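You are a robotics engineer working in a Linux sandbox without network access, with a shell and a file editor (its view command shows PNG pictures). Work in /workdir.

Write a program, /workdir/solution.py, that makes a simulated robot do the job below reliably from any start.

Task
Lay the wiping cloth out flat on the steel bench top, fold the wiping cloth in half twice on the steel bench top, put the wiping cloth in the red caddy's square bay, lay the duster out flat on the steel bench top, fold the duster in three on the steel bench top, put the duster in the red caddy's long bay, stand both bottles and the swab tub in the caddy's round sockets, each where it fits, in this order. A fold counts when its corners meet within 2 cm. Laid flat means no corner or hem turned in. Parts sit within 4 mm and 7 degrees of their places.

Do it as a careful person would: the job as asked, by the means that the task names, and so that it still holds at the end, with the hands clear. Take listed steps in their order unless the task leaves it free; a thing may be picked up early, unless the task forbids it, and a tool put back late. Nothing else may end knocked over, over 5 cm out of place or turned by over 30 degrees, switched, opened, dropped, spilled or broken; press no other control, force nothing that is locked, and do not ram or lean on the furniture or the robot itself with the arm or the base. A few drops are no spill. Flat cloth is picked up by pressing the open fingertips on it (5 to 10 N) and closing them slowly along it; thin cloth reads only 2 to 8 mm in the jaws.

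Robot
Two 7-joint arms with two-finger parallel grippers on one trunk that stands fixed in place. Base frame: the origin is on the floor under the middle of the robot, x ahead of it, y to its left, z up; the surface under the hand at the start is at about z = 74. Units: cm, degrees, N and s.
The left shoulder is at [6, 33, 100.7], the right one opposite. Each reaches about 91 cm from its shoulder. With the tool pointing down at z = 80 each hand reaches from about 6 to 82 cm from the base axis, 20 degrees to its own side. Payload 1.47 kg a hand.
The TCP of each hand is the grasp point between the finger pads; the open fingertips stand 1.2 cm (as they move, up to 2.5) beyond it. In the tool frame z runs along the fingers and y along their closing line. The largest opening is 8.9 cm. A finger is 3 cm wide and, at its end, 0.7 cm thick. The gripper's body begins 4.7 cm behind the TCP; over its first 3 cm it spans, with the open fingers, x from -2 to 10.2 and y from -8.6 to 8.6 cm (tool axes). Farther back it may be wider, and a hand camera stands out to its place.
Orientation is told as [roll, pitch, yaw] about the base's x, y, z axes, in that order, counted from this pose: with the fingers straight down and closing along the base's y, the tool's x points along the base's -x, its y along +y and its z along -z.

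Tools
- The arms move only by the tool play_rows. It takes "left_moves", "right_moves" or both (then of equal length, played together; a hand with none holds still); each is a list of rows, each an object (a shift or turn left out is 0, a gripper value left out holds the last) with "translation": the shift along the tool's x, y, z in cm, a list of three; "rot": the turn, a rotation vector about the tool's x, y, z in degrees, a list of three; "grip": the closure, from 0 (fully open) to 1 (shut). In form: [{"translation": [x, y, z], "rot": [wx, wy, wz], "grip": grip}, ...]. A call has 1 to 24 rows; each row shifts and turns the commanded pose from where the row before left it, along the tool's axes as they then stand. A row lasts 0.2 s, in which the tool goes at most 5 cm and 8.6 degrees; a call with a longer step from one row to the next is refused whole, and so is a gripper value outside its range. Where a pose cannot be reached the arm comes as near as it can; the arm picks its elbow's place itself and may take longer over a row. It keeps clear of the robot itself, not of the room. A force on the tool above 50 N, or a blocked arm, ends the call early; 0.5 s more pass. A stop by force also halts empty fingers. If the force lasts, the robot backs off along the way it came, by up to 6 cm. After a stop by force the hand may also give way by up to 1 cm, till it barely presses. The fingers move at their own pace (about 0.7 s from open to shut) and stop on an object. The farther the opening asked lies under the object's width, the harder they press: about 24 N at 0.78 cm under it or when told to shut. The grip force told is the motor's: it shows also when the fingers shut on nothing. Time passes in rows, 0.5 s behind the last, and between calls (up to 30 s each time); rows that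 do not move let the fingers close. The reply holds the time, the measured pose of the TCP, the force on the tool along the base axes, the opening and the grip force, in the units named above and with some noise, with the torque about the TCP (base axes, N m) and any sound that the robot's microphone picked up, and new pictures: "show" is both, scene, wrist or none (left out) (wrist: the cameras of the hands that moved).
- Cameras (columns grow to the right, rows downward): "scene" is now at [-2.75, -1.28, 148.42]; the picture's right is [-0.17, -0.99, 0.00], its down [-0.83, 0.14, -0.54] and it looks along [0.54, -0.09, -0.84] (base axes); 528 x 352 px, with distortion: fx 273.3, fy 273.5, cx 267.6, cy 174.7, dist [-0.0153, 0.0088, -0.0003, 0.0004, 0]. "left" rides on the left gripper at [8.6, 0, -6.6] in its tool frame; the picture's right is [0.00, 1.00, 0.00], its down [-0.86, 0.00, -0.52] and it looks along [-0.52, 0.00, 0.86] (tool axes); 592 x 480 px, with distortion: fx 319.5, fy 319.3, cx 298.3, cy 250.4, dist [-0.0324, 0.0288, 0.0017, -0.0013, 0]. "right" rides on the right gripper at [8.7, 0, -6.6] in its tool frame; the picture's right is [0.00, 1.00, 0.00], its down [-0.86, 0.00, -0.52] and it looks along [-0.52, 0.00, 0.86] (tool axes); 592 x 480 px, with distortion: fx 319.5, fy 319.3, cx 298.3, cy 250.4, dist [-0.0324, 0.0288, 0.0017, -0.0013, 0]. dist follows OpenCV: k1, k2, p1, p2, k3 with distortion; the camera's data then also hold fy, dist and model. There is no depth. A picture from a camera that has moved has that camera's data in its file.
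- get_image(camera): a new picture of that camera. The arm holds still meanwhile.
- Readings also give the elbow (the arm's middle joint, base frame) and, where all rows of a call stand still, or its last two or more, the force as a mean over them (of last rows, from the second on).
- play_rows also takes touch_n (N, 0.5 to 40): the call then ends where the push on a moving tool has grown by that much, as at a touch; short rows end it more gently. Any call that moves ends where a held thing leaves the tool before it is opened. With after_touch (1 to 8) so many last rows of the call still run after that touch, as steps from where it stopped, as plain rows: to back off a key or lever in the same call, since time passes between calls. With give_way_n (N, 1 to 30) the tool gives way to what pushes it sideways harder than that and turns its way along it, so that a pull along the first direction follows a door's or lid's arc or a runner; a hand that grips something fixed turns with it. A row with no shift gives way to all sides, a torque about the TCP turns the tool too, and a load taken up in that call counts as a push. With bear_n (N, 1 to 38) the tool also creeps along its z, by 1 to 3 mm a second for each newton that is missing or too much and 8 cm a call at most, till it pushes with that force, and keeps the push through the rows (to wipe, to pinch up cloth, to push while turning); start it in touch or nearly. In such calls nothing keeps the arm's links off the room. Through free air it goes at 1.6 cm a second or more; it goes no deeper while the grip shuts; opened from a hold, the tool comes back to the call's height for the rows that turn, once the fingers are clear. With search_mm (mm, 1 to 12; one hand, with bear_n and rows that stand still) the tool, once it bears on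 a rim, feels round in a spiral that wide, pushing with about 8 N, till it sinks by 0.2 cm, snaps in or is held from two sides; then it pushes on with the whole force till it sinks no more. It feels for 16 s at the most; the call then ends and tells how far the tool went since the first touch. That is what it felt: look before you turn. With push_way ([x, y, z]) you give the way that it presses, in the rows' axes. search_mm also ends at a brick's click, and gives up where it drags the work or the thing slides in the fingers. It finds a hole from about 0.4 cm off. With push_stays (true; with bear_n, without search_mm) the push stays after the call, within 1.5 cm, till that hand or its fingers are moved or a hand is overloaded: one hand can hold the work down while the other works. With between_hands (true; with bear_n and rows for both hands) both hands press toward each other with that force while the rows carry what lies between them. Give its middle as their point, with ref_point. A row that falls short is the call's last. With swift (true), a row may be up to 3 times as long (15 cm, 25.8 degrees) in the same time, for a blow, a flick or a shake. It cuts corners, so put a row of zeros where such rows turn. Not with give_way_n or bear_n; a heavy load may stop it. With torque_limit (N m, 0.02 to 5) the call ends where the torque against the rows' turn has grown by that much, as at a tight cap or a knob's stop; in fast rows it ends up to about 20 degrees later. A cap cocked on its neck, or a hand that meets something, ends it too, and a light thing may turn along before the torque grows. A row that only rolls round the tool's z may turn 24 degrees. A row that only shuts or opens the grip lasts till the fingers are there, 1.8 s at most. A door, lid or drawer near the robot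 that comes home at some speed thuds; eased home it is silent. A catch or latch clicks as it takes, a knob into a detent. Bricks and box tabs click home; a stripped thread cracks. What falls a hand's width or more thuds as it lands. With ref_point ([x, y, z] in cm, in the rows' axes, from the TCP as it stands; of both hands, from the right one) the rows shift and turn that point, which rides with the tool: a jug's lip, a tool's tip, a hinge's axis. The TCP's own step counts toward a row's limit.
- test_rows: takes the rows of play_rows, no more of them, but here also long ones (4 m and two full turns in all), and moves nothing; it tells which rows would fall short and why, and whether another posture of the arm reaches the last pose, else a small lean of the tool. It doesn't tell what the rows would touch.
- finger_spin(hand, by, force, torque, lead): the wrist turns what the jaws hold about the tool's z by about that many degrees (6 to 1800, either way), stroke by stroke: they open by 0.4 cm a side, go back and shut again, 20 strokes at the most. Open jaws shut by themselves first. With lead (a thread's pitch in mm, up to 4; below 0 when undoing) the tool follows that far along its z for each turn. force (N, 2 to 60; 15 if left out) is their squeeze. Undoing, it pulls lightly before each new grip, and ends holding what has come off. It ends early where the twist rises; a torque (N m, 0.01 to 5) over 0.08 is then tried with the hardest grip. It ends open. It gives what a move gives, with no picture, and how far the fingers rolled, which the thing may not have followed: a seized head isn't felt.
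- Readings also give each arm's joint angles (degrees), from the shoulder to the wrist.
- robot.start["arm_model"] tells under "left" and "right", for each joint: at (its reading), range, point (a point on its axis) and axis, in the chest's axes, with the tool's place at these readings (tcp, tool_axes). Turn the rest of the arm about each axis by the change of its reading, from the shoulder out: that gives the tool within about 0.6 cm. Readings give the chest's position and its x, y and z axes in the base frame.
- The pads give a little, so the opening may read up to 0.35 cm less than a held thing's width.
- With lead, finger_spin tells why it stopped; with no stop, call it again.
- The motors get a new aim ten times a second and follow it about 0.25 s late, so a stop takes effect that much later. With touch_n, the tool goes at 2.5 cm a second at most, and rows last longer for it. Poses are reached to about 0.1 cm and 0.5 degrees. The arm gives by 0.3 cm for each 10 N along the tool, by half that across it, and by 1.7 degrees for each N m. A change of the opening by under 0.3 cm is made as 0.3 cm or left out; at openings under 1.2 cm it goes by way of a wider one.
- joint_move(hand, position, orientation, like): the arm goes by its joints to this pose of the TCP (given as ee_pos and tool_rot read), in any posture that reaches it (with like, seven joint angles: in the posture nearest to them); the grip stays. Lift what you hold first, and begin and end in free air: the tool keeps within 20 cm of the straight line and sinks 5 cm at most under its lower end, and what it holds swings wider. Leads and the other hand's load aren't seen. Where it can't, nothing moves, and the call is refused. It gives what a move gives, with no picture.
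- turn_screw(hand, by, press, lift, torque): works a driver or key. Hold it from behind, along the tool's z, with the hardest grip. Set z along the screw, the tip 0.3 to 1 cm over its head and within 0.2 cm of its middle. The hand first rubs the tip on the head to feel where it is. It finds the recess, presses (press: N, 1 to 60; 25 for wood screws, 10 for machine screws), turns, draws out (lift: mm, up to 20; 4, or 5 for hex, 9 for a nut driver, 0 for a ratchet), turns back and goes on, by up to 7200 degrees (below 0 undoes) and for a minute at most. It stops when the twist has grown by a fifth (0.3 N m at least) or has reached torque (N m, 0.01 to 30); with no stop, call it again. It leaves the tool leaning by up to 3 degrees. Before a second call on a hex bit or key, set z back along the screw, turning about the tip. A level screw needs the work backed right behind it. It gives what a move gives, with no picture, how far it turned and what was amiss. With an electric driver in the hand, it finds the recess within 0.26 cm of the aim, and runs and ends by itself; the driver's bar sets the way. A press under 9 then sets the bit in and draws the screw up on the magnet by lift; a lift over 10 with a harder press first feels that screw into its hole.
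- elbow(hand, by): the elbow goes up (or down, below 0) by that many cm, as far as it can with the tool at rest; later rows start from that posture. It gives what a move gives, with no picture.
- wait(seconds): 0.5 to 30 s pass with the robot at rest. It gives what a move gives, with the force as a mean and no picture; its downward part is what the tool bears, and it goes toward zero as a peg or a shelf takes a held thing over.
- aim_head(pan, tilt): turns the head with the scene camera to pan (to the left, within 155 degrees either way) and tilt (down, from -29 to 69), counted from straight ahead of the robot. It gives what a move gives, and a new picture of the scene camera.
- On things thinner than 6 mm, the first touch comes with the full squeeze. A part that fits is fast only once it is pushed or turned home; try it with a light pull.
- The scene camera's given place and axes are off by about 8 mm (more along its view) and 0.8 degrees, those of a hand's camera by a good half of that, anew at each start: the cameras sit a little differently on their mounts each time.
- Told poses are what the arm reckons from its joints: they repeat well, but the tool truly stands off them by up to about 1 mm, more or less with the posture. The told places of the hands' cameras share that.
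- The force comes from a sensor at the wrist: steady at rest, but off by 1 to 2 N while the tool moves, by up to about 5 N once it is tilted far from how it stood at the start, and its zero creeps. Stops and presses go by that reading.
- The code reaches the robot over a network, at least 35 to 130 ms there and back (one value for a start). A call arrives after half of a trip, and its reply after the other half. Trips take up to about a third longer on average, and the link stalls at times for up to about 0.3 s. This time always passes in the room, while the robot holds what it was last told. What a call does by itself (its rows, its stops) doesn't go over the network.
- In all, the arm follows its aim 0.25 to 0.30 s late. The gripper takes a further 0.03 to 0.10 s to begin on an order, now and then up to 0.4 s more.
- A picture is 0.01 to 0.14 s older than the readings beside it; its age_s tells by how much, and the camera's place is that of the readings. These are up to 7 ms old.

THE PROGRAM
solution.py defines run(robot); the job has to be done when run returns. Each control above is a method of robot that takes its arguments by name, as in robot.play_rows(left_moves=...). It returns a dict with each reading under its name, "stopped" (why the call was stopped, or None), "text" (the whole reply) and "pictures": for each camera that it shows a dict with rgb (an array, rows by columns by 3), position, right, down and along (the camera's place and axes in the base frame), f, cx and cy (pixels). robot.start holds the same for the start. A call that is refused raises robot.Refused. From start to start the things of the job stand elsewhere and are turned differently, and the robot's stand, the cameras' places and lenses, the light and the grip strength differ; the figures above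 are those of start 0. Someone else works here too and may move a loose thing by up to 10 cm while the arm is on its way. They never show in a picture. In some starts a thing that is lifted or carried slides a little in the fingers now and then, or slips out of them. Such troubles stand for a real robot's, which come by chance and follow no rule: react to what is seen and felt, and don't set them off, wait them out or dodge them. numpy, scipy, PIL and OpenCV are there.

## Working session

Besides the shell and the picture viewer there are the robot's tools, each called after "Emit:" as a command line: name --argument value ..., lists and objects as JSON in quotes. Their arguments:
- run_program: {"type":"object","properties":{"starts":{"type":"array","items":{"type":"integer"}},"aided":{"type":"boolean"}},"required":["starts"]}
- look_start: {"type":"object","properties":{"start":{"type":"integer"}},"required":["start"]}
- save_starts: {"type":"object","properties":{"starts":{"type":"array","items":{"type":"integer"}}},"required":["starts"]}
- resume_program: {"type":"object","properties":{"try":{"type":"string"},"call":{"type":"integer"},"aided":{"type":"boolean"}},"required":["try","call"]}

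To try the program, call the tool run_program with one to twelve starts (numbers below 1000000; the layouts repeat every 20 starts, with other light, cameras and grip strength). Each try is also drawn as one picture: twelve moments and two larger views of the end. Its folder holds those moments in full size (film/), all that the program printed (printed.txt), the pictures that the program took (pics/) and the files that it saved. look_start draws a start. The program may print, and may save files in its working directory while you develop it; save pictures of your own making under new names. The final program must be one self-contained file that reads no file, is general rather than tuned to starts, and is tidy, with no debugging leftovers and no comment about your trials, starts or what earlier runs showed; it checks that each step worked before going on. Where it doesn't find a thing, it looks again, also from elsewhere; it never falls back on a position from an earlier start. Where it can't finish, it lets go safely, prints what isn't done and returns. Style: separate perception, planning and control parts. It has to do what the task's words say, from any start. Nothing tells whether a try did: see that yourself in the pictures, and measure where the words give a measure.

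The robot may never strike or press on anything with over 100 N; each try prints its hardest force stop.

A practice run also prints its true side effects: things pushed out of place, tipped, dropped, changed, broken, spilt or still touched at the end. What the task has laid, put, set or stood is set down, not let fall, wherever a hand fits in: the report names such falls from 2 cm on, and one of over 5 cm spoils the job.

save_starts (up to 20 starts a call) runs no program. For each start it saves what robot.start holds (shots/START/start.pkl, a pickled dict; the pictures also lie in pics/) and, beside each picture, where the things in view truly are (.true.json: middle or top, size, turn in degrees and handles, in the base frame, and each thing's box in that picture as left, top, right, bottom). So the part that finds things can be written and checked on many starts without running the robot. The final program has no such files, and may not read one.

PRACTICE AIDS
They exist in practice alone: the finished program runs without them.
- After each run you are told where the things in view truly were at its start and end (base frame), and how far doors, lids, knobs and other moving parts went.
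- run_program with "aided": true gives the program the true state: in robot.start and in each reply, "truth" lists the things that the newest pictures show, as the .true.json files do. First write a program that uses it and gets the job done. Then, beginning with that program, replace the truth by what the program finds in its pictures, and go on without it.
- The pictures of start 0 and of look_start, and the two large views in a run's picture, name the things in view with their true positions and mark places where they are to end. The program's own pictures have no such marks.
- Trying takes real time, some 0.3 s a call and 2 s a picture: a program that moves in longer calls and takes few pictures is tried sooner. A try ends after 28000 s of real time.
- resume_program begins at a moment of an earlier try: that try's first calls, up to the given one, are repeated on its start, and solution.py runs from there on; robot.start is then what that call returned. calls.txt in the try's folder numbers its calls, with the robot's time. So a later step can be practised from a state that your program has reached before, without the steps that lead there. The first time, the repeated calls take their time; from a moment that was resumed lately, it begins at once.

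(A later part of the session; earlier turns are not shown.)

```bash
cd /workdir; for d in runs/029_start*; do echo == $d; sed '/SEATED/q' $d/log.txt | grep -E "touch over|left the tool;|TROUBLE|SEATED|Error|joint_move" | grep -v follow: | cut -c1-62 | sed 's/ r=[0-9]* */ /; s/touch over goal//; s/F \[.*//' | tr '\n' ';'; echo; done;  for d in runs/029_start*; do echo == $d; sed -n '/VARIANT/,$p' $d/log.txt | cut -c1-170| sed 's/ t=[0-9]* r=[0-9]*//; s/SEE yellow//' | grep -v -E "pinched|taut"; done
```

```text
== runs/029_start20
[34] t=58  -0.03 ;[50] t=88  -0.04 ;[55] t=95 joint_move right [-14.71  -0.39   0.   118.34 ;[66] t=116  0.04 ;[70] t=120 SEATED ['deg', 'pri', 'swa'];
== runs/029_start21
[35] t=58  -0.1 ;[51] t=87  -0.1 ;[67] t=113  1.91 ;[70] t=132  1.93 ;[73] t=140  2.3 ;[76] t=160  2.31 ;[95] t=190  0.01 ;[99] t=195 SEATED ['deg', 'pri', 'swa'];
== runs/029_start22
[2] t=9 joint_move left [  -8.92  -29.68    0.    120.13  ;[3] t=10 joint_move right [ 22.12 -21.53   0.    98.82   0;[38] t=68  -0.04 ;[54] t=95  -0.03 ;[70] t=122  0.04 ;[74] t=126 SEATED ['deg', 'pri', 'swa'];
== runs/029_start23
[2] t=5 joint_move left [  -8.71  -30.09    0.    130.39  ;[3] t=11 joint_move right [ 22.09 -25.09   0.   131.81   0;[38] t=67  -0.14 ;[55] t=94  2.06 ;[58] t=115  -0.11 ;[80] t=144  1.99 ;[83] t=154  -0.4 ;[97] t=174 ! stopped in row 10 (right hand): the held;[115] t=201  2.22 ;[118] t=222  -0.01 ;[133] t=239 TROUBLE there is no way to move the swab tub;[133] t=239 SEATED ['deg', 'pri'];
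== runs/029_start25
[37] t=60  0.01 ;[53] t=88  -0.08 ;[69] t=114  0.03 ;[73] t=118 SEATED ['deg', 'pri', 'swa'];
== runs/029_start26
[34] t=57  2.03 ;[37] t=77  -0.1 ;[51] t=98 ! stopped in row 6 (right hand): the held t;[125] t=190 TROUBLE the primer bottle can't be gripped;[137] t=214  1.84 ;[140] t=232  1.83 ;[143] t=241  2.23 ;[146] t=260  2.24 ;[161] t=289  -0.47 ;[165] t=293 SEATED ['deg', 'swa'];
== runs/029_start28
[21] t=32 joint_move left [ 37.14  -0.34   0.    95.74   ;[34] t=55  0.07 ;[50] t=82  0.23 ;[72] t=111  0.13 ;[76] t=115 SEATED ['deg', 'pri', 'swa'];
== runs/029_start29
[36] t=61  0.06 ;[52] t=89  -0.07 ;[68] t=116  0.06 ;[72] t=120 SEATED ['deg', 'pri', 'swa'];
== runs/029_start32
[34] t=58  0.02 ;[50] t=85  -0.03 ;[66] t=111  2.11 ;[69] t=132  0.01 ;[84] t=150 TROUBLE there is no way to move the swab tub;[84] t=150 SEATED ['deg', 'pri'];
== runs/029_start35
[35] t=59  -0.05 ;[51] t=84  -0.14 ;[67] t=109  0.23 ;[72] t=115 SEATED ['deg', 'pri', 'swa'];
== runs/029_start37
[34] t=56  -0.09 ;[50] t=84  -0.02 ;[66] t=111  -0.01 ;[70] t=115 SEATED ['deg', 'pri', 'swa'];
== runs/029_start38
[2] t=10 joint_move right [ 22.13 -25.85   0.   127.3    0;[36] t=67  0.05 ;[52] t=94  2.02 ;[55] t=114  -0.1 ;[76] t=148  -0.14 ;[81] t=154 SEATED ['deg', 'pri', 'swa'];
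== runs/029_start20
[80] VARIANT Nip(inset=3.9, gap=3.9, force=7, shift=1.2) False
[85]  area 0.23 open 0.24 top 81.1  
[89] > spread [1.4, 1.4] 
[106]  area 0.53 open 0.54 top 76.5  
[110] > spread [3.9, 3.9] 
[122]  area 0.53 open 0.54 top 77.0  
[126] > spread [2.0, 2.0] 
[143]  area 0.92 open 0.93 top 75.6 sides [25.8 25.7 26.5 25.7] dents [0.3 0.4 0.6 2.5] wav 0.4 skew 2.0 short [0.4 3.2 1.6 0.2]
[143] > smooth
[156]  area 0.93 open 0.95 top 75.4 sides [25.2 25.9 26.6 26.8] dents [0.3 0.5 0.6 1.7] wav 0.4 skew 1.0 short [1.3 3.1 1.4 0.3]
[156] > smooth
[169]  area 0.94 open 0.96 top 75.2 sides [25.4 25.9 26.9 26.4] dents [0.3 0.5 0.3 1.8] wav 0.4 skew 1.0 short [1.1 3.2 0.7 0.3]
[169] > smooth
[182]  area 0.94 open 0.96 top 75.2 sides [25.2 25.8 26.9 26.7] dents [0.1 0.5 0.4 1.8] wav 0.3 skew 0.6 short [1.3 3.2 0.7 0.3]
[182] DONE
== runs/029_start21
[109] VARIANT Nip(inset=3.3, gap=3.4, force=7, shift=0.8) False
[114]  area 0.20 open 0.21 top 80.3  
[114] > slide_to
[124]  area 0.36 open 0.38 top 78.3  
[128] > spread [1.4, 1.4] 
[146]  area 0.44 open 0.47 top 76.0  
[149] > spread [3.3, 3.3] 
[167]  area 0.46 open 0.49 top 75.9  
[171] > spread [1.4, 3.3] 
[189]  area 0.47 open 0.5 top 76.1  
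[193] > spread [1.4, 1.4] 
[211]  area 0.45 open 0.48 top 76.3  
[215] > spread [1.4, 3.3] 
[233]  area 0.46 open 0.5 top 76.5  
[236] > spread [1.4, 3.3] 
[245] WATCHDOG
== runs/029_start22
[84] VARIANT None True
[89]  area 0.22 open 0.23 top 79.1  
[89] > slide_to
[99]  area 0.42 open 0.44 top 77.6  
[103] > spread [1.4, 1.4] flip
[115]  area 0.45 open 0.46 top 77.5  
[119] > spread [2.0, 2.0] flip
[136]  area 0.73 open 0.74 top 76.8  
[139] > spread [1.4, 1.4] flip
[157]  area 0.96 open 0.97 top 75.6 sides [26.4 26.4 27.2 26.1] dents [0.7 0.3 1.  1.9] wav 0.3 skew 2.4 short [0.7 2.1 1.2 0.7]
[157] > smooth
[171]  area 0.96 open 0.98 top 75.2 sides [27.  25.9 26.2 26.9] dents [1.  0.3 0.3 0.8] wav 0.3 skew 1.8 short [0.6 1.2 0.9 0.3]
[171] > smooth
[185]  area 0.96 open 0.98 top 75.2 sides [27.  25.6 26.2 27. ] dents [0.3 0.4 0.3 0.8] wav 0.2 skew 1.7 short [0.6 0.4 1.  0.4]
[185] > smooth
[193]  area 0.97 open 0.98 top 75.2 sides [26.6 26.  26.8 26.8] dents [0.1 0.  0.8 0.2] wav 0.2 skew 1.7 short [0.1 0.4 1.  0.6]
[193] DONE
== runs/029_start23
[142] VARIANT Nip(inset=3.9, gap=3.9, force=7, shift=1.2) False
[147]  area 0.20 open 0.21 top 79.8  
[151] > spread [1.4, 1.4] 
[169]  area 0.45 open 0.47 top 76.4  
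[172] > spread [3.9, 1.4] 
[189]  area 0.46 open 0.49 top 76.4  
[192] > spread [1.4, 1.4] 
[211]  area 0.43 open 0.46 top 75.6  
[215] > spread [3.9, 1.4] 
[233]  area 0.46 open 0.49 top 75.8  
[236] > spread [3.9, 1.4] 
[254]  area 0.47 open 0.5 top 75.8  
[257] > spread [1.4, 1.4] 
[275]  area 0.45 open 0.48 top 75.7  
[278] > spread [3.9, 1.4] 
[287] WATCHDOG
== runs/029_start25
[84] VARIANT Nip(inset=3.3, gap=3.4, force=7, shift=0.8) False
[89]  area 0.20 open 0.2 top 81.2  
[93] > spread [1.4, 1.4] 
[105]  area 0.21 open 0.22 top 78.6  
[105] > slide_to
[115]  area 0.36 open 0.38 top 78.1  
[119] > spread [2.0, 2.0] 
[134]  area 0.55 open 0.56 top 76.4  
[138] > spread [3.3, 3.3] 
[156]  area 0.83 open 0.84 top 76.6 sides [21.9 24.5 26.7 26.7] dents [0.4 0.  4.5 0.8] wav 1.6 skew 1.3 
[160] > spread [3.3, 3.3] 
[165] > put_down
[169] TROUBLE the duster had to be put down: it slipped
[175]  area 0.33 open 0.35 top 78.0  
[178] > spread [1.4, 1.4] 
[196]  area 0.57 open 0.59 top 75.7  
[200] > spread [3.3, 3.3] 
[212]  area 0.55 open 0.58 top 75.7  
[216] > spread [2.0, 2.0] 
[231]  area 0.95 open 0.97 top 75.3 sides [26.5 26.5 26.2 26.3] dents [2.3 0.6 0.5 0.9] wav 0.8 skew 0.7 short [0.9 2.5 0.7 0.2]
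[231] > smooth
[238] DONE
== runs/029_start26
[175] VARIANT None True
[180]  area 0.20 open 0.21 top 80.1  
[184] > spread [1.4, 1.4] 
[203]  area 0.52 open 0.54 top 75.9  
[207] > spread [1.4, 1.4] flip
[226]  area 0.80 open 0.82 top 76.3 sides [26.7 22.9 25.4 21.6] dents [0.4 0.5 0.  0. ] wav 0.2 skew 0.7 
[229] > spread [1.4, 1.4] flip
[247]  area 0.91 open 0.92 top 75.8 sides [27.2 22.8 26.4 26.6] dents [0.8 0.  0.3 0.7] wav 0.4 skew 3.0 short [1.  2.3 0.2 1.1]
[250] > spread [1.4, 1.4] flip
[269]  area 0.84 open 0.85 top 75.5 sides [26.8 23.5 26.5 22. ] dents [0.4 0.5 0.1 0. ] wav 0.3 skew 0.1 
[272] > spread [1.4, 1.4] flip
[291]  area 0.87 open 0.88 top 75.7 sides [26.9 23.2 26.7 23.7] dents [0.2 0.1 0.3 0.7] wav 0.2 skew 0.1 
[294] > spread [1.4, 1.4] flip
[313]  area 0.86 open 0.88 top 75.4 sides [26.9 22.3 26.8 24. ] dents [0.3 0.5 0.  0.1] wav 0.2 skew 1.5 
[316] > spread [1.4, 1.4] flip
[334]  area 0.88 open 0.89 top 75.6 sides [27.1 23.8 26.5 23.9] dents [0.2 0.3 0.5 0.8] wav 0.2 skew 0.1 short [2.7 3.2 0.7 1.2]
[334] > smooth
[342]  area 0.87 open 0.89 top 75.6 sides [26.8 24.1 26.3 23.5] dents [0.2 0.  0.3 0.7] wav 0.1 skew 0.2 short [2.7 3.1 0.1 1.1]
[342] WATCHDOG
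== runs/029_start28
[86] VARIANT Nip(inset=3.9, gap=3.9, force=7, shift=1.2) False
[91]  area 0.20 open 0.22 top 80.2  
[95] > spread [1.4, 1.4] 
[109]  area 0.22 open 0.24 top 79.0  
[112] > spread [2.0, 2.0] 
[132]  area 0.41 open 0.43 top 76.7  
[136] > spread [1.4, 1.4] 
[152]  area 0.87 open 0.89 top 75.4 sides [24.9 22.6 26.7 27.4] dents [2.5 0.  1.6 0.7] wav 0.3 skew 1.5 short [0.6 4.  2.1 3.3]
[156] > spread [3.9, 3.9] 
[174]  area 0.91 open 0.92 top 75.8 sides [26.1 24.3 26.8 27.3] dents [2.3 0.1 3.1 0.3] wav 1.4 skew 0.2 short [0.6 3.6 1.1 7. ]
[174] > smooth
[182]  area 0.38 open 0.4 top 78.4  
[185] > spread [1.4, 1.4] 
[204]  area 0.76 open 0.78 top 76.5 sides [23.3 26.8 26.6 19.6] dents [1.3 1.1 2.6 0.3] wav 1.0 skew 4.2 
[207] > spread [3.9, 3.9] 
[225]  area 0.92 open 0.94 top 75.6 sides [26.2 26.3 26.7 26.3] dents [2.3 0.1 3.1 2.9] wav 0.5 skew 1.6 short [5.3 3.9 0.6 5.5]
[225] > smooth
[238]  area 0.91 open 0.93 top 75.7 sides [26.3 25.6 26.5 26.3] dents [2.3 0.  2.7 2.5] wav 0.6 skew 1.2 short [5.2 4.  0.6 5.4]
[238] > smooth
[245] DONE
== runs/029_start29
[82] VARIANT Nip(inset=3.3, gap=3.4, force=7, shift=0.8) False
[87]  area 0.24 open 0.26 top 79.5  
[87] > slide_to
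[97]  area 0.58 open 0.59 top 78.1  
[101] > spread [3.3, 3.3] 
[106] > put_down
[110] TROUBLE the duster had to be put down: it slipped
[116]  area 0.43 open 0.44 top 78.7  
[120] > spread [3.3, 3.3] 
[138]  area 0.44 open 0.44 top 77.1  
[142] > spread [3.3, 3.3] 
[155]  area 0.42 open 0.44 top 77.1  
[159] > spread [2.0, 2.0] 
[175]  area 0.48 open 0.5 top 76.7  
[178] > spread [1.4, 3.3] 
[195]  area 0.68 open 0.7 top 77.2  
[199] > spread [1.4, 3.3] 
[214] joint_move right [ 45.7  -0.3   0.  119.4   0.   61.9  45.3] [ 11.8  -0.4  33.6 124.3  -0.4  57.2  45.6] 3.9s out 0.1
[216]  area 0.76 open 0.76 top 77.1  
[219] > spread [3.3, 3.3] 
[237]  area 0.92 open 0.93 top 75.4 sides [26.7 25.8 26.4 26.3] dents [0.3 0.8 2.8 3. ] wav 0.6 skew 0.0 short [1.  5.7 6.  0.3]
[237] > smooth
[244] DONE
== runs/029_start32
[93] VARIANT None True
[98]  area 0.19 open 0.2 top 79.9  
[102] > spread [1.4, 1.4] 
[114]  area 0.19 open 0.21 top 79.2  
[114] > slide_to
[124]  area 0.34 open 0.36 top 78.5  
[128] > spread [2.0, 2.0] 
[145]  area 0.53 open 0.55 top 78.0  
[149] > spread [1.4, 1.4] flip
[167]  area 0.93 open 0.97 top 75.9 sides [26.3 25.9 25.9 26.2] dents [0.9 1.  0.3 0.5] wav 0.3 skew 1.9 short [1.  2.5 0.2 0.2]
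[167] > smooth
[178]  area 0.94 open 0.98 top 75.9 sides [26.7 25.9 25.9 26.1] dents [0.4 0.  0.2 0.4] wav 0.3 skew 1.7 short [0.3 1.  0.4 0.1]
[178] > smooth
[191]  area 0.95 open 0.99 top 75.8 sides [26.5 26.  26.5 25.9] dents [0.3 0.  0.3 0.3] wav 0.2 skew 1.8 short [0.3 1.1 0.3 0.3]
[191] > smooth
[204]  area 0.95 open 0.99 top 75.8 sides [26.2 26.1 26.1 26.5] dents [0.2 0.  0.2 0.1] wav 0.2 skew 1.4 short [0.4 0.9 0.2 0.4]
[204] DONE
== runs/029_start35
[82] VARIANT Nip(inset=3.9, gap=3.9, force=7, shift=1.2) False
[87]  area 0.20 open 0.22 top 79.0  
[87] > slide_to
[97]  area 0.35 open 0.37 top 78.5  
[101] > spread [1.4, 1.4] 
[118]  area 0.47 open 0.49 top 76.6  
[122] > spread [3.9, 3.9] 
[137]  area 0.49 open 0.53 top 76.3  
[141] > spread [3.9, 3.9] 
[157]  area 0.49 open 0.53 top 76.5  
[160] > spread [3.9, 3.9] 
[177]  area 0.49 open 0.52 top 76.6  
[180] > spread [3.9, 3.9] 
[196]  area 0.46 open 0.49 top 76.7  
[198] > spread [3.9, 3.9] 
[214]  area 0.48 open 0.51 top 76.5  
[217] > spread [3.9, 3.9] 
[236]  area 0.52 open 0.54 top 77.2  
[240] > spread [3.9, 3.9] 
[251] WATCHDOG
== runs/029_start37
[80] VARIANT Nip(inset=3.3, gap=3.4, force=7, shift=0.8) False
[85]  area 0.23 open 0.24 top 79.8  
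[85] > slide_to
[95]  area 0.42 open 0.43 top 78.4  
[98] > spread [3.3, 3.3] 
[103] > put_down
[108] TROUBLE the duster had to be put down: it slipped
[114]  area 0.40 open 0.41 top 77.2  
[118] > spread [1.4, 1.4] 
[135]  area 0.46 open 0.48 top 76.6  
[138] > spread [3.3, 1.4] 
[154]  area 0.54 open 0.55 top 76.5  
[158] > spread [3.3, 3.3] 
[177]  area 0.53 open 0.55 top 75.9  
[180] > spread [3.3, 1.4] 
[197]  area 0.53 open 0.55 top 75.9  
[201] > spread [1.4, 1.4] 
[218]  area 0.49 open 0.51 top 76.1  
[221] > spread [3.3, 1.4] 
[240]  area 0.50 open 0.52 top 77.0  
[244] > spread [1.4, 1.4] 
[257] DONE
== runs/029_start38
[91] VARIANT None True
[96]  area 0.31 open 0.32 top 79.2  
[100] > spread [1.4, 1.4] 
[107] > put_down
[112] TROUBLE the duster had to be put down: the cloth slipped
[118]  area 0.44 open 0.44 top 77.0  
[122] > spread [1.4, 1.4] flip
[140]  area 0.72 open 0.74 top 76.7  
[143] > spread [1.4, 1.4] flip
[162]  area 0.95 open 0.97 top 75.2 sides [26.  26.4 26.7 26.3] dents [0.2 2.1 0.9 1.1] wav 0.2 skew 0.7 short [1.2 1.1 1.4 4.3]
[162] > smooth
[170]  area 0.95 open 0.97 top 75.2 sides [26.1 25.3 26.9 26.8] dents [1.1 0.2 1.8 0.5] wav 0.3 skew 0.9 short [1.4 1.2 0.5 4. ]
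[170] > smooth
[181]  area 0.96 open 0.98 top 75.0 sides [26.4 26.6 26.7 26.2] dents [0.  1.9 0.3 1. ] wav 0.2 skew 0.7 short [0.6 1.  0.7 4. ]
[181] > smooth
[189]  area 0.96 open 0.98 top 75.0 sides [26.4 25.9 26.9 26.6] dents [1.1 0.  1.9 0.3] wav 0.2 skew 0.5 short [0.9 1.  0.5 4. ]
[189] DONE
```

```bash
cd /workdir && ls && wc -l src/* dev/*.py && cat dev/build.sh && cat src/a_head.py src/b_view.py src/c_caddy.py
```

```text
__pycache__
dev
pics
runs
shots
solution.py
src
start0
    62 src/a_head.py
   115 src/b_view.py
   115 src/c_caddy.py
   177 src/d_cloth.py
   123 src/e_round.py
   146 src/f_plan.py
   184 src/g_clothplan.py
    83 src/g_roundplan.py
   230 src/h_arms.py
    90 src/i_place.py
   253 src/j_cloth.py
   115 src/k_round.py
     8 dev/b2.py
    12 dev/bench1.py
    18 dev/cal1.py
    33 dev/cal2.py
    27 dev/cloth1.py
    16 dev/corners.py
    12 dev/draw.py
    27 dev/e1.py
    10 dev/e10.py
    36 dev/e11.py
    20 dev/e12.py
    15 dev/e13.py
    14 dev/e14.py
    13 dev/e15.py
    14 dev/e16.py
    30 dev/e2.py
    13 dev/e3.py
    31 dev/e4.py
    12 dev/e5.py
    14 dev/e6.py
     7 dev/e7.py
    18 dev/e8.py
    34 dev/e9.py
   146 dev/hooks.py
    14 dev/hues.py
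    33 dev/kin.py
   107 dev/lib0.py
   181 dev/lib1.py
    10 dev/look1.py
    14 dev/m1.py
    39 dev/m2.py
    63 dev/m3.py
    51 dev/m4.py
    33 dev/m5.py
    13 dev/mont.py
    11 dev/n1.py
    21 dev/n2.py
     7 dev/off.py
    22 dev/r1.py
    15 dev/sheet.py
    25 dev/t.py
  2932 total
#!/bin/bash
cd /workdir; cat src/*.py dev/draw.py dev/hooks.py dev/$1.py > solution.py; python3 -m py_compile solution.py
"""Flatten, fold and stow two cloths, then stand two bottles and a tub in the caddy.

Perception turns pictures into outlines and places, planning picks grips and paths,
control moves the arms, and the job strings them together. Units: cm, degrees, N, s.
"""
import contextlib
import itertools
import math
from dataclasses import dataclass, field, replace

import cv2
import numpy as np
from scipy.ndimage import map_coordinates
from scipy.optimize import least_squares
from scipy.spatial.transform import Rotation

HANDS = ("left", "right")
TABLE = 74.0
RIM = TABLE + 3.0
CADDY_FLOOR = TABLE + 0.4
CADDY_FOOT = TABLE + 0.75


class Trouble(Exception):
    """A step did not work."""


class Slip(Trouble):
    """A held thing was lost or had to be put down on the way."""


class OutOfTime(Exception):
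    """The job has to be given up."""


def unit(v):
    return np.asarray(v, float) / max(np.linalg.norm(v), 1e-9)


def apart(a, b):
    return float(np.linalg.norm(np.asarray(a, float) - b))


def at(xy, z):
    return np.array([xy[0], xy[1], z], float)


def heading(v):
    return math.degrees(math.atan2(v[1], v[0]))


def toward(angle):
    return np.array([math.cos(math.radians(angle)), math.sin(math.radians(angle))])


def across(v):
    return np.array([-v[1], v[0]], float)


def wrap(angle, about=0.0, period=360.0):
    return (angle - about + period / 2) % period - period / 2 + about


# ================================================================ perception

# Lowest and highest hue, and least purity.
COLOURS = {"red": (-15, 14, 0.32), "orange": (16, 30, 0.32), "yellow": (31, 62, 0.32), "green": (75, 165, 0.2),
           "blue": (200, 245, 0.32)}


class View:
    """A picture with its camera. `mount` corrects the told place and axes of the camera."""

    def __init__(self, picture, camera, mount=np.zeros(6)):
        self.camera = camera
        self.lens = np.array([[picture["f"], 0, picture["cx"]],
                              [0, picture.get("fy", picture["f"]), picture["cy"]], [0, 0, 1.0]])
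        self.distortion = np.array(picture.get("dist", np.zeros(5)), float)
        self.told_place = np.array(picture["position"], float)
        self.told_axes = np.column_stack([picture["right"], picture["down"], picture["along"]])
        self.remount(mount)

        rgb = cv2.GaussianBlur(np.asarray(picture["rgb"], np.float32), (0, 0), 0.7)
        greys = rgb[::4, ::4].reshape(-1, 3)
        greys = greys[(np.ptp(greys, axis=1) < 0.25 * greys.max(1)) & (greys.max(1) > 45) & (greys.max(1) < 240)]
        self.level = 120.0
        if len(greys) > 200:
            rgb /= np.median(greys / greys.mean(1, keepdims=True), axis=0).astype(np.float32)
            self.level = float(np.median(greys))
        self.rgb = rgb
        self.bright = rgb.max(2)
        self.chroma = self.bright - rgb.min(2)
        self.purity = self.chroma / (self.bright + 15)
        self.hue = wrap(cv2.cvtColor(rgb / 255, cv2.COLOR_RGB2HSV)[..., 0], about=150)
        self.clear = self._uncovered()

    def remount(self, mount):
        self.place = self.told_place + self.told_axes @ mount[:3]
        self.axes = self.told_axes @ Rotation.from_rotvec(mount[3:], degrees=True).as_matrix()

    def _uncovered(self):
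        """The part of the picture that is neither its border nor covered by the hand's fingers."""
        clear = np.zeros(self.bright.shape, bool)
        clear[3:-3, 3:-3] = True
        if self.camera in HANDS:
            dark = (self.bright < 0.55 * self.level) & (self.purity < 0.3)
            dark[:int(self.lens[1, 2])] = False
            dark = cv2.morphologyEx(dark.astype(np.uint8), cv2.MORPH_OPEN, disc(3))
            clear &= cv2.dilate(cv2.morphologyEx(dark, cv2.MORPH_CLOSE, disc(8)), disc(4)) == 0
        return clear

    def coloured(self, colour):
        """A mask of one colour whose border lies where the colour has faded by half."""
        low, high, purity = COLOURS[colour]
        in_hue = (self.hue > low) & (self.hue < high)
        core = cv2.morphologyEx((in_hue & (self.purity > purity)).astype(np.uint8), cv2.MORPH_OPEN, disc(1))
        strongest = cv2.dilate(self.chroma * core, disc(2))
        fringe = in_hue & (strongest > 0) & (self.chroma > 0.5 * strongest)
        return (fringe | (cv2.erode(core, disc(1)) > 0)).astype(np.uint8)

    def rays(self, pixels):
        flat = cv2.undistortPoints(np.asarray(pixels, float).reshape(-1, 1, 2), self.lens, self.distortion)
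        return np.column_stack([flat[:, 0], np.ones(len(flat))])

    def hit(self, rays, z):
        """Where rays, given in the camera's axes, meet the level plane at height z."""
        way = rays @ self.axes.T
        return self.place[:2] + way[:, :2] * ((z - self.place[2]) / np.minimum(way[:, 2], -1e-3))[:, None]

    def pixels(self, points):
        local = (np.asarray(points, float) - self.place) @ self.axes
        x, y = (np.clip(local[..., i] / np.maximum(local[..., 2], 1e-3), -2, 2) for i in (0, 1))
        k1, k2, p1, p2, k3 = self.distortion
        r2 = x * x + y * y
        gain = 1 + r2 * (k1 + r2 * (k2 + r2 * k3))
        u = x * gain + 2 * p1 * x * y + p2 * (r2 + 2 * x * x)
        v = y * gain + p1 * (r2 + 2 * y * y) + 2 * p2 * x * y
        return np.stack([u * self.lens[0, 0] + self.lens[0, 2], v * self.lens[1, 1] + self.lens[1, 2]], -1)

    def from_above(self, images, grid, z):
        """Images of this view as they lie on a level grid at height z; 0 outside of the picture."""
        uv = self.pixels(grid.points(z)).astype(np.float32)
        return [cv2.remap(image.astype(np.float32), uv[..., 0], uv[..., 1], cv2.INTER_LINEAR) for image in images]

    def outline(self, mask):
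        """Pixels on the true border of the largest patch of a mask, without those where it is cut off."""
        contours = cv2.findContours(mask, cv2.RETR_EXTERNAL, cv2.CHAIN_APPROX_NONE)[0]
        if not contours:
            return np.zeros((0, 2))
        border = max(contours, key=cv2.contourArea)[:, 0]
        along = (np.roll(border, -3, 0) - np.roll(border, 3, 0)).astype(float)
        outward = np.column_stack([-along[:, 1], along[:, 0]]) / np.maximum(np.hypot(*along.T), 1e-6)[:, None]
        return (border + 0.45 * outward)[self.clear[border[:, 1], border[:, 0]]]


def disc(radius):
    return cv2.getStructuringElement(cv2.MORPH_ELLIPSE, (2 * radius + 1, 2 * radius + 1))


@dataclass
class Grid:
    """Square cells on the level: rows run along x, columns along y."""
    low: np.ndarray
    high: np.ndarray
    cell: float

    def points(self, z):
        x, y = np.meshgrid(*(np.arange(self.low[i], self.high[i], self.cell) for i in (0, 1)), indexing="ij")
        return np.stack([x, y, np.full_like(x, z)], -1)

    def places(self, pixels):
        return self.low + np.asarray(pixels, float)[..., ::-1] * self.cell

    def read(self, image, places):
        index = (np.asarray(places, float) - self.low) / self.cell
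        return map_coordinates(image, np.moveaxis(index, -1, 0), order=1)


CADDY_ROUNDING = 1.2
BENCH_SIZE = (70.0, 128.0)


@dataclass
class Caddy:
    middle: np.ndarray
    turn: float
    half: np.ndarray

    @property
    def axes(self):
        return np.array([toward(self.turn), toward(self.turn + 90)])

    def gap(self, places):
        """Signed distance from the outer wall."""
        over = np.abs((np.atleast_2d(places) - self.middle) @ self.axes.T) - (self.half - CADDY_ROUNDING)
        return np.hypot(*np.maximum(over, 0).T) + np.minimum(over.max(1), 0) - CADDY_ROUNDING

    def place(self, own):
        """A place that is given in the caddy's own axes."""
        return self.middle + np.asarray(own) @ self.axes

    def corners(self):
        return self.middle + (np.array([[1, 1], [1, -1], [-1, -1], [-1, 1]]) * self.half) @ self.axes


def rough_caddy(view):
    """The caddy from one picture, or None."""
    border = view.outline(view.coloured("red"))
    if len(border) < 100:
        return None
    middle, size, turn = cv2.minAreaRect(view.hit(view.rays(border), RIM).astype(np.float32))
    if not (20 < min(size) and max(size) < 45):
        return None
    half = np.array(size if abs(wrap(turn, period=180)) < 45 else size[::-1]) / 2
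    return Caddy(np.array(middle), wrap(turn, period=90), half)


def fit_mounts(misfit, start, views, cameras):
    """Least squares over a thing's own values and the mounts of the named cameras."""
    count = len(start)

    def mounts_in(values):
        return dict(zip(cameras, values[count:].reshape(-1, 6)))

    def whole_misfit(values):
        for camera, mount in mounts_in(values).items():
            for view in views:
                if view.camera == camera:
                    view.remount(mount)
        return np.concatenate([misfit(values[:count]), 0.12 * values[count:]])

    values = np.concatenate([start, np.zeros(6 * len(cameras))])
    for scale in (1.0, 0.1):
        values = least_squares(whole_misfit, values, loss="cauchy", f_scale=scale, max_nfev=40).x
    return values[:count], mounts_in(values), float(np.median(np.abs(whole_misfit(values))))


def fit_caddy(views, guess, cameras=()):
    """Fit the caddy to its outlines. With cameras named, their mounts and its size are fitted too."""
    borders = [(view, view.outline(view.coloured("red"))[::4]) for view in views]
    seen = [(view, view.rays(border)) for view, border in borders if len(border) > 25]
    if not seen:
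        raise Trouble("the caddy is not in view")

    def caddy_of(values):
        return Caddy(values[:2], float(values[2]), values[3:] if cameras else guess.half)

    def misfit(values):
        caddy = caddy_of(values)
        return np.concatenate([np.minimum(caddy.gap(view.hit(rays, CADDY_FOOT)), caddy.gap(view.hit(rays, RIM)))
                               for view, rays in seen])

    start = np.concatenate([guess.middle, [guess.turn], guess.half if cameras else []])
    values, mounts, scatter = fit_mounts(misfit, start, views, cameras)
    if scatter > 0.25:
        raise Trouble("the caddy's outline doesn't fit")
    return caddy_of(values), mounts


@dataclass
class Bench:
    near: float
    far: float
    right: float
    left: float

    def margin(self, places):
        """How far inside of the nearest edge the worst of these places lies."""
        x, y = np.atleast_2d(places)[:, :2].T
        return float(np.min([x - self.near, self.far - x, y - self.right, self.left - y]))


def find_bench(view, caddy):
    """The bench from the first long straight edges before the caddy and to its left."""
    low, high = caddy.corners().min(0), caddy.corners().max(0)
    grid = Grid(low - [45, 5], high + [45, 125], 0.4)
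    picture, inside = view.from_above([np.log(view.rgb + 20), view.clear & (view.purity < 0.3)], grid, TABLE)
    picture = cv2.GaussianBlur(picture, (0, 0), 1.0)
    inside = cv2.erode((inside > 0.99).astype(np.float32), disc(6))

    def first_edge(axis, lines, span):
        step = np.linalg.norm(np.roll(picture, 2, axis) - np.roll(picture, -2, axis), axis=2) * inside
        places = np.stack(np.meshgrid(lines, span, indexing="ij"), -1)
        strength = np.percentile(grid.read(step, places if axis == 0 else places[..., ::-1]), 35, axis=1)
        for k in range(len(lines) - 4):
            if strength[k] > max(0.05, 3 * np.median(strength[:k + 20])) and strength[k] >= strength[k:k + 4].max():
                return float(lines[k])
        raise Trouble("the bench's edges are not in view")

    near = first_edge(0, np.arange(low[0] + 12, low[0] - 40, -0.4), np.linspace(high[1] + 2, high[1] + 50, 80))
    left = first_edge(1, np.arange(high[1] + 10, high[1] + 120, 0.4), np.linspace(near + 4, near + 60, 80))
    return Bench(near, near + BENCH_SIZE[0], left - BENCH_SIZE[1], left)
```

```bash
cd /workdir && cat src/d_cloth.py src/e_round.py
```

```text
@dataclass
class Tip:
    """A point that stands out of a cloth's outline. `quality` tells how much it looks like a bare corner."""
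    place: np.ndarray
    inward: np.ndarray
    index: int
    angle: float
    quality: float


@dataclass
class Patch:
    """A cloth as seen from above. The outline runs anticlockwise in even steps."""
    outline: np.ndarray
    area: float
    middle: np.ndarray
    deepest: np.ndarray
    whole: bool
    grid: Grid
    inside: np.ndarray
    creases: np.ndarray
    view: View

    def roughness(self, places):
        """The share of these places that shows a hem, fold or wrinkle."""
        return float(np.mean(self.grid.read(self.creases, places) > 0.09))

    def box(self):
        """Middle, direction of the longer side, length and width of the tightest rectangle."""
        middle, size, turn = cv2.minAreaRect(self.outline.astype(np.float32))
        return np.array(middle), toward(turn if size[0] > size[1] else turn + 90), max(size), min(size)


OUTLINE_STEP = 0.15


def find_patch(view, colour, area, height=0.2):
    """The largest patch of a colour over an area (a Bench), or None."""
    grid = Grid(np.array([area.near, area.right]) - 4, np.array([area.far, area.left]) + 4, OUTLINE_STEP)
    mask, clear, shade = view.from_above([view.coloured(colour), view.clear, np.log(view.bright + 10)],
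                                         grid, TABLE + height)
    mask = (cv2.GaussianBlur(mask, (0, 0), 0.8) > 0.5).astype(np.uint8)
    contours = cv2.findContours(cv2.morphologyEx(mask, cv2.MORPH_CLOSE, disc(2)),
                                cv2.RETR_EXTERNAL, cv2.CHAIN_APPROX_NONE)[0]
    contour = max(contours, key=cv2.contourArea, default=None)
    if contour is None or cv2.contourArea(contour) * grid.cell ** 2 < 45:
        return None
    inside = cv2.drawContours(np.zeros_like(mask), [contour], 0, 1, -1)
    depth = cv2.distanceTransform(inside, cv2.DIST_L2, 3)
    outline = even_outline(grid.places(contour[:, 0]))
    shade = cv2.GaussianBlur(shade, (0, 0), 1.3)
    creases = np.hypot(*np.gradient(shade)) / grid.cell * 0.5 * (depth > 4)
    return Patch(outline=outline, area=float(cv2.contourArea(outline.astype(np.float32))),
                 middle=grid.places(np.argwhere(inside).mean(0)[::-1]),
                 deepest=grid.places(np.unravel_index(depth.argmax(), depth.shape)[::-1]),
                 whole=bool(clear[cv2.dilate(inside, disc(2)) > 0].min() > 0.5),
                 grid=grid, inside=depth * grid.cell, creases=creases, view=view)


def even_outline(points):
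    """A closed line through the middles of a patch's outer cells, moved out onto its border and evenly spaced."""
    if cv2.contourArea(points.astype(np.float32), oriented=True) < 0:
        points = points[::-1]
    points = (np.roll(points, 1, 0) + 2 * points + np.roll(points, -1, 0)) / 4
    along = np.roll(points, -2, 0) - np.roll(points, 2, 0)
    points = points + 0.45 * OUTLINE_STEP * along[:, ::-1] * [1, -1] / np.maximum(np.hypot(*along.T), 1e-6)[:, None]
    closed = np.vstack([points, points[:1]])
    length = np.concatenate([[0], np.cumsum(np.hypot(*np.diff(closed, axis=0).T))])
    return np.column_stack([np.interp(np.arange(0, length[-1], OUTLINE_STEP), length, closed[:, i]) for i in (0, 1)])


def fit_line(points):
    """A point on the best line, its direction from the first point to the last, and the points' scatter."""
    middle = points.mean(0)
    _, spread, axes = np.linalg.svd(points - middle, full_matrices=False)
    return middle, axes[0] * np.sign(axes[0] @ (points[-1] - points[0]) + 1e-9), spread[1] / math.sqrt(len(points))


def crossing(first, second):
    (p, u), (q, v) = first[:2], second[:2]
    slant = across(u) @ v
    return p + u * (across(q - p) @ v) / slant if abs(slant) > 0.05 else (p + q) / 2


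def find_tips(patch):
    """The points that stand out of the outline, best first."""
    line, count = patch.outline, len(patch.outline)
    reach = round(2.2 / OUTLINE_STEP)
    before, after = np.roll(line, reach, 0) - line, np.roll(line, -reach, 0) - line
    opening = np.degrees(np.arctan2(after[:, 0] * before[:, 1] - after[:, 1] * before[:, 0],
                                    (after * before).sum(1))) % 360
    tips = []
    for i in np.argsort(opening):
        if opening[i] > 150:
            break
        if opening[i] > opening[np.arange(i - reach, i + reach + 1) % count].min():
            continue
        arms = [fit_line(line[(i + way * np.arange(4, 27)) % count]) for way in (1, -1)]
        inward = unit(after[i] / apart(after[i], 0) + before[i] / apart(before[i], 0))
        angle = math.degrees(math.acos(np.clip(arms[0][1] @ arms[1][1], -1, 1)))
        blunt = apart(crossing(*arms), line[i])
        fan = np.array([line[i] + r * toward(heading(inward) + a) for r in np.arange(1.2, 5.5, 0.3)
                        for a in np.linspace(-0.35, 0.35, 9) * min(angle, 100)])
        corner_like = math.exp(-((angle - 88) / 28) ** 2 - (blunt / 0.9) ** 2 - ((arms[0][2] + arms[1][2]) / 0.22) ** 2)
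        quality = corner_like * (1 - 0.6 * min(1.0, 2.5 * patch.roughness(fan))) + 0.002 * (150 - opening[i])
        tips.append(Tip(line[i], inward, int(i), angle, quality))
    return sorted(tips, key=lambda tip: -tip.quality)


@dataclass
class Quad:
    """Four straight sides fitted to an outline; the corners run anticlockwise."""
    corners: np.ndarray
    dents: np.ndarray
    waviness: float

    @property
    def sides(self):
        return np.hypot(*(np.roll(self.corners, -1, 0) - self.corners).T)

    @property
    def middle(self):
        return self.corners.mean(0)

    @property
    def skew(self):
        return abs(apart(self.corners[0], self.corners[2]) - apart(self.corners[1], self.corners[3]))


def fit_quad(patch):
    """The patch as a quadrangle, or None. `dents` tells how far the cloth falls short of each corner."""
    middle, along, length, width = patch.box()
    if patch.area < 0.75 * length * width:
        return None
    corners = middle + (np.array([[1, 1], [-1, 1], [-1, -1], [1, -1]]) * [length / 2, width / 2]) @ [along, across(along)]
    for band in (3.0, 1.2):
        lines, waviness = [], 0.0
        for a, b in zip(corners, np.roll(corners, -1, 0)):
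            share = (patch.outline - a) @ (b - a) / apart(a, b) ** 2
            near = np.abs((patch.outline - a) @ across(unit(b - a))) < band
            points = patch.outline[near & (share > 0.17) & (share < 0.83)]
            if len(points) < 0.4 * apart(a, b) / OUTLINE_STEP:
                return None
            lines.append(fit_line(points))
            waviness = max(waviness, np.abs((points - lines[-1][0]) @ across(lines[-1][1])).max())
        corners = np.array([crossing(lines[k - 1], lines[k]) for k in range(4)])
    dents = np.array([max(0.0, ((patch.outline - corner) @ unit(corners.mean(0) - corner)).min()) for corner in corners])
    return Quad(corners, dents, float(waviness))


def quad_tips(patch, quad):
    """The tips of a cloth that lies almost open."""
    tips = []
    for k, (corner, dent) in enumerate(zip(quad.corners, quad.dents)):
        arms = [unit(quad.corners[(k + way) % 4] - corner) for way in (1, -1)]
        inward = unit(arms[0] + arms[1])
        place = corner + max(dent - 0.2, 0) * inward
        fan = [place + r * toward(heading(inward) + a) for r in np.arange(1.2, 5.5, 0.3) for a in range(-30, 31, 10)]
        quality = math.exp(-dent / 2.5 - 4 * abs(arms[0] @ arms[1])) * (1 - 0.6 * min(1.0, 2.5 * patch.roughness(fan)))
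        tips.append(Tip(place, inward, int(np.hypot(*(patch.outline - place).T).argmin()), 90.0, quality))
    return tips


def lies_as_seen(patch, view, colour, spot):
    """Whether a close view of a spot agrees with the patch."""
    along = np.roll(patch.outline, -6, 0) - np.roll(patch.outline, 6, 0)
    inward = along[:, ::-1] * [-1, 1] / np.maximum(np.hypot(*along.T), 1e-6)[:, None]
    near = np.hypot(*(patch.outline - spot).T) < 12
    mask, agreed = view.coloured(colour), []
    for depth in (1.3, -2.0):
        places = (patch.outline + depth * inward)[near]
        places = places[(patch.grid.read(patch.inside, places) > 0.8) == (depth > 0)]
        u, v = np.round(view.pixels(np.column_stack([places, np.full(len(places), TABLE + 0.3)]))).astype(int).T
        u, v = np.clip(u, 0, mask.shape[1] - 1), np.clip(v, 0, mask.shape[0] - 1)
        agreed += list(((mask[v, u] > 0) == (depth > 0))[view.clear[v, u]])
    return len(agreed) < 20 or np.mean(agreed) > 0.8


@dataclass(frozen=True)
class Container:
    """A bottle or tub. `top` and `paint` outline its cap and its coloured part by heights and radii.

    `socket` is the middle of its socket in the caddy's axes."""
    name: str
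    colour: str
    radius: float
    shoulder: float
    top: tuple
    paint: tuple
    grip_height: float
    socket: tuple

    @property
    def height(self):
        return self.top[-1][0]

    def surface(self, foot):
        return rings(foot, [(z, self.radius) for z in np.linspace(0, self.shoulder, 6)] + list(self.top), 30)


CAP, NOZZLE = ((10.2, 1.1), (11.6, 1.1)), ((7.5, 0.9), (8.6, 0.88), (10.0, 0.25))
CONTAINERS = (
    Container("degreaser bottle", "blue", 2.1, 8.8, CAP, CAP, 7.7, (9.6, 12.7)),
    Container("primer bottle", "orange", 1.5, 6.9, NOZZLE, NOZZLE, 6.1, (9.6, -0.1)),
    Container("swab tub", "green", 2.75, 6.5, ((6.5, 2.8), (7.6, 2.8)), ((0.0, 2.7), (6.5, 2.7)), 6.2, (9.6, 6.0)),
)


def rings(foot, profile, step=10):
    angles = np.radians(np.arange(0, 360, step))
    return np.vstack([foot + np.column_stack([r * np.cos(angles), r * np.sin(angles), np.full(len(angles), z)])
                      for z, r in profile])


def silhouette(view, foot, profile):
    return cv2.convexHull(view.pixels(rings(foot, profile)).astype(np.float32))[:, 0]


def filled(polygon, shape):
    return cv2.fillConvexPoly(np.zeros(shape, np.uint8), np.round(polygon * 16).astype(np.int32), 1, shift=4)


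def snap_to_edges(view, foot, profile, within):
    """The foot near a guess at which a round part's silhouette best follows edges, and how strong these are."""
    shade = np.log(view.rgb + 20)
    for reach, step in ((within, 0.2), (0.6, 0.1), (0.16, 0.02)):
        hull = silhouette(view, foot, profile)
        closed = np.vstack([hull, hull[:1]])
        length = np.concatenate([[0], np.cumsum(np.hypot(*np.diff(closed, axis=0).T))])
        points = np.column_stack([np.interp(np.linspace(0, length[-1], 60)[:-1], length, closed[:, i]) for i in (0, 1)])
        along = np.roll(points, -1, 0) - np.roll(points, 1, 0)
        normals = along[:, ::-1] * [1, -1] / np.hypot(*along.T)[:, None]
        shifts = Grid(np.full(2, -reach), np.full(2, reach + step / 2), step).points(0.0).reshape(-1, 3)
        middle = foot + [0, 0, profile[0][0]]
        moved = points + (view.pixels(middle + shifts) - view.pixels(middle))[:, None]
        sides = [cv2.remap(shade, (moved + way * normals).astype(np.float32), None, cv2.INTER_LINEAR,
                           borderMode=cv2.BORDER_REPLICATE) for way in (1.2, -1.2)]
        scores = np.sqrt(np.linalg.norm(sides[0] - sides[1], axis=2)).mean(1)
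        foot = foot + shifts[scores.argmax()]
    return foot, float(scores.max())


def top_at(view, container, foot, within):
    """The foot of a container whose cap or lid shows near a guess, with the strength of the evidence, or None."""
    foot, contrast = snap_to_edges(view, foot, container.top, within)
    outline = silhouette(view, foot, container.top)
    if outline.min() < 2 or outline[:, 0].max() > view.bright.shape[1] - 3 or contrast < 0.42:
        return None
    top = filled(outline, view.bright.shape)
    if container.paint == container.top:
        mask = view.coloured(container.colour)
        around = cv2.dilate(top, disc(5)) - cv2.dilate(top, disc(2))
        core = view.purity[cv2.erode(top, disc(2)) > 0]
        plain = mask[top > 0].mean() > 0.75 and mask[around > 0].mean() < 0.25 and core.size and np.percentile(core, 10) > 0.36
        DEBUG.append((0, 0, np.percentile(core, 10) if core.size else 0, 9))
    else:
        lid = cv2.erode(top, disc(3)) > 0
        dim, light = np.percentile(view.bright[lid], [20, 80])
        plain = dim > max(0.85 * view.level, 0.7 * light) and np.percentile(view.purity[lid], 85) < 0.25
        DEBUG.append((0, 0, dim / light, dim / view.level * 10))
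    DEBUG.append((0, 0, contrast, plain))
    return (contrast, tuple(foot[:2])) if plain else None


def find_container(view, container, bench, near=None):
    """Where a container stands, or None. It is looked for at a foot `near`, then wherever its colour shows."""
    DEBUG.clear()
    expected = near is not None and top_at(view, container, near, 1.2)
    if expected:
        return np.array(expected[1])
    mask = cv2.morphologyEx(view.coloured(container.colour), cv2.MORPH_CLOSE, disc(1))
    _, _, sizes, middles = cv2.connectedComponentsWithStats(mask)
    lidded, found = container.paint != container.top, []
    for size, middle in zip(sizes[1:, cv2.CC_STAT_AREA], middles[1:]):
        foot = at(view.hit(view.rays(middle), TABLE + (container.paint[0][0] + container.paint[-1][0]) / 2)[0], TABLE)
        whole = cv2.contourArea(silhouette(view, foot, container.paint))
        if bench.margin(foot) > -3 and max(15, 0 if lidded else 0.6 * whole) < size < 1.5 * whole:
            found.append(top_at(view, container, foot, 4.4 if lidded else 0.6))
    return np.array(max(filter(None, found))[1]) if any(found) else None


DEBUG = []
SOCKET_RIM = 0.4


def find_socket(view, container, near, within):
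    """The middle of the bright rim that suits a container, or None."""
    radius = container.radius + SOCKET_RIM
    reach = radius + 0.7
    grid = Grid(near - within - reach, near + within + reach, 0.04)
    shade = view.from_above([np.log(view.rgb[..., 0] + 10)], grid, RIM)[0]
    offsets = np.arange(-round(reach / grid.cell), round(reach / grid.cell) + 1) * grid.cell
    off_rim = (np.hypot(*np.meshgrid(offsets, offsets)) - radius) / 0.16
    ring = (1 - off_rim ** 2) * np.exp(-off_rim ** 2 / 2)
    score = cv2.matchTemplate(shade, ((ring - ring.mean()) / np.maximum(ring, 0).sum()).astype(np.float32), cv2.TM_CCORR)
    DEBUG[:] = [score.max()]
    if score.max() < 0.04:
        return None
    return grid.places(np.array(np.unravel_index(score.argmax(), score.shape)[::-1]) + len(offsets) // 2)
```

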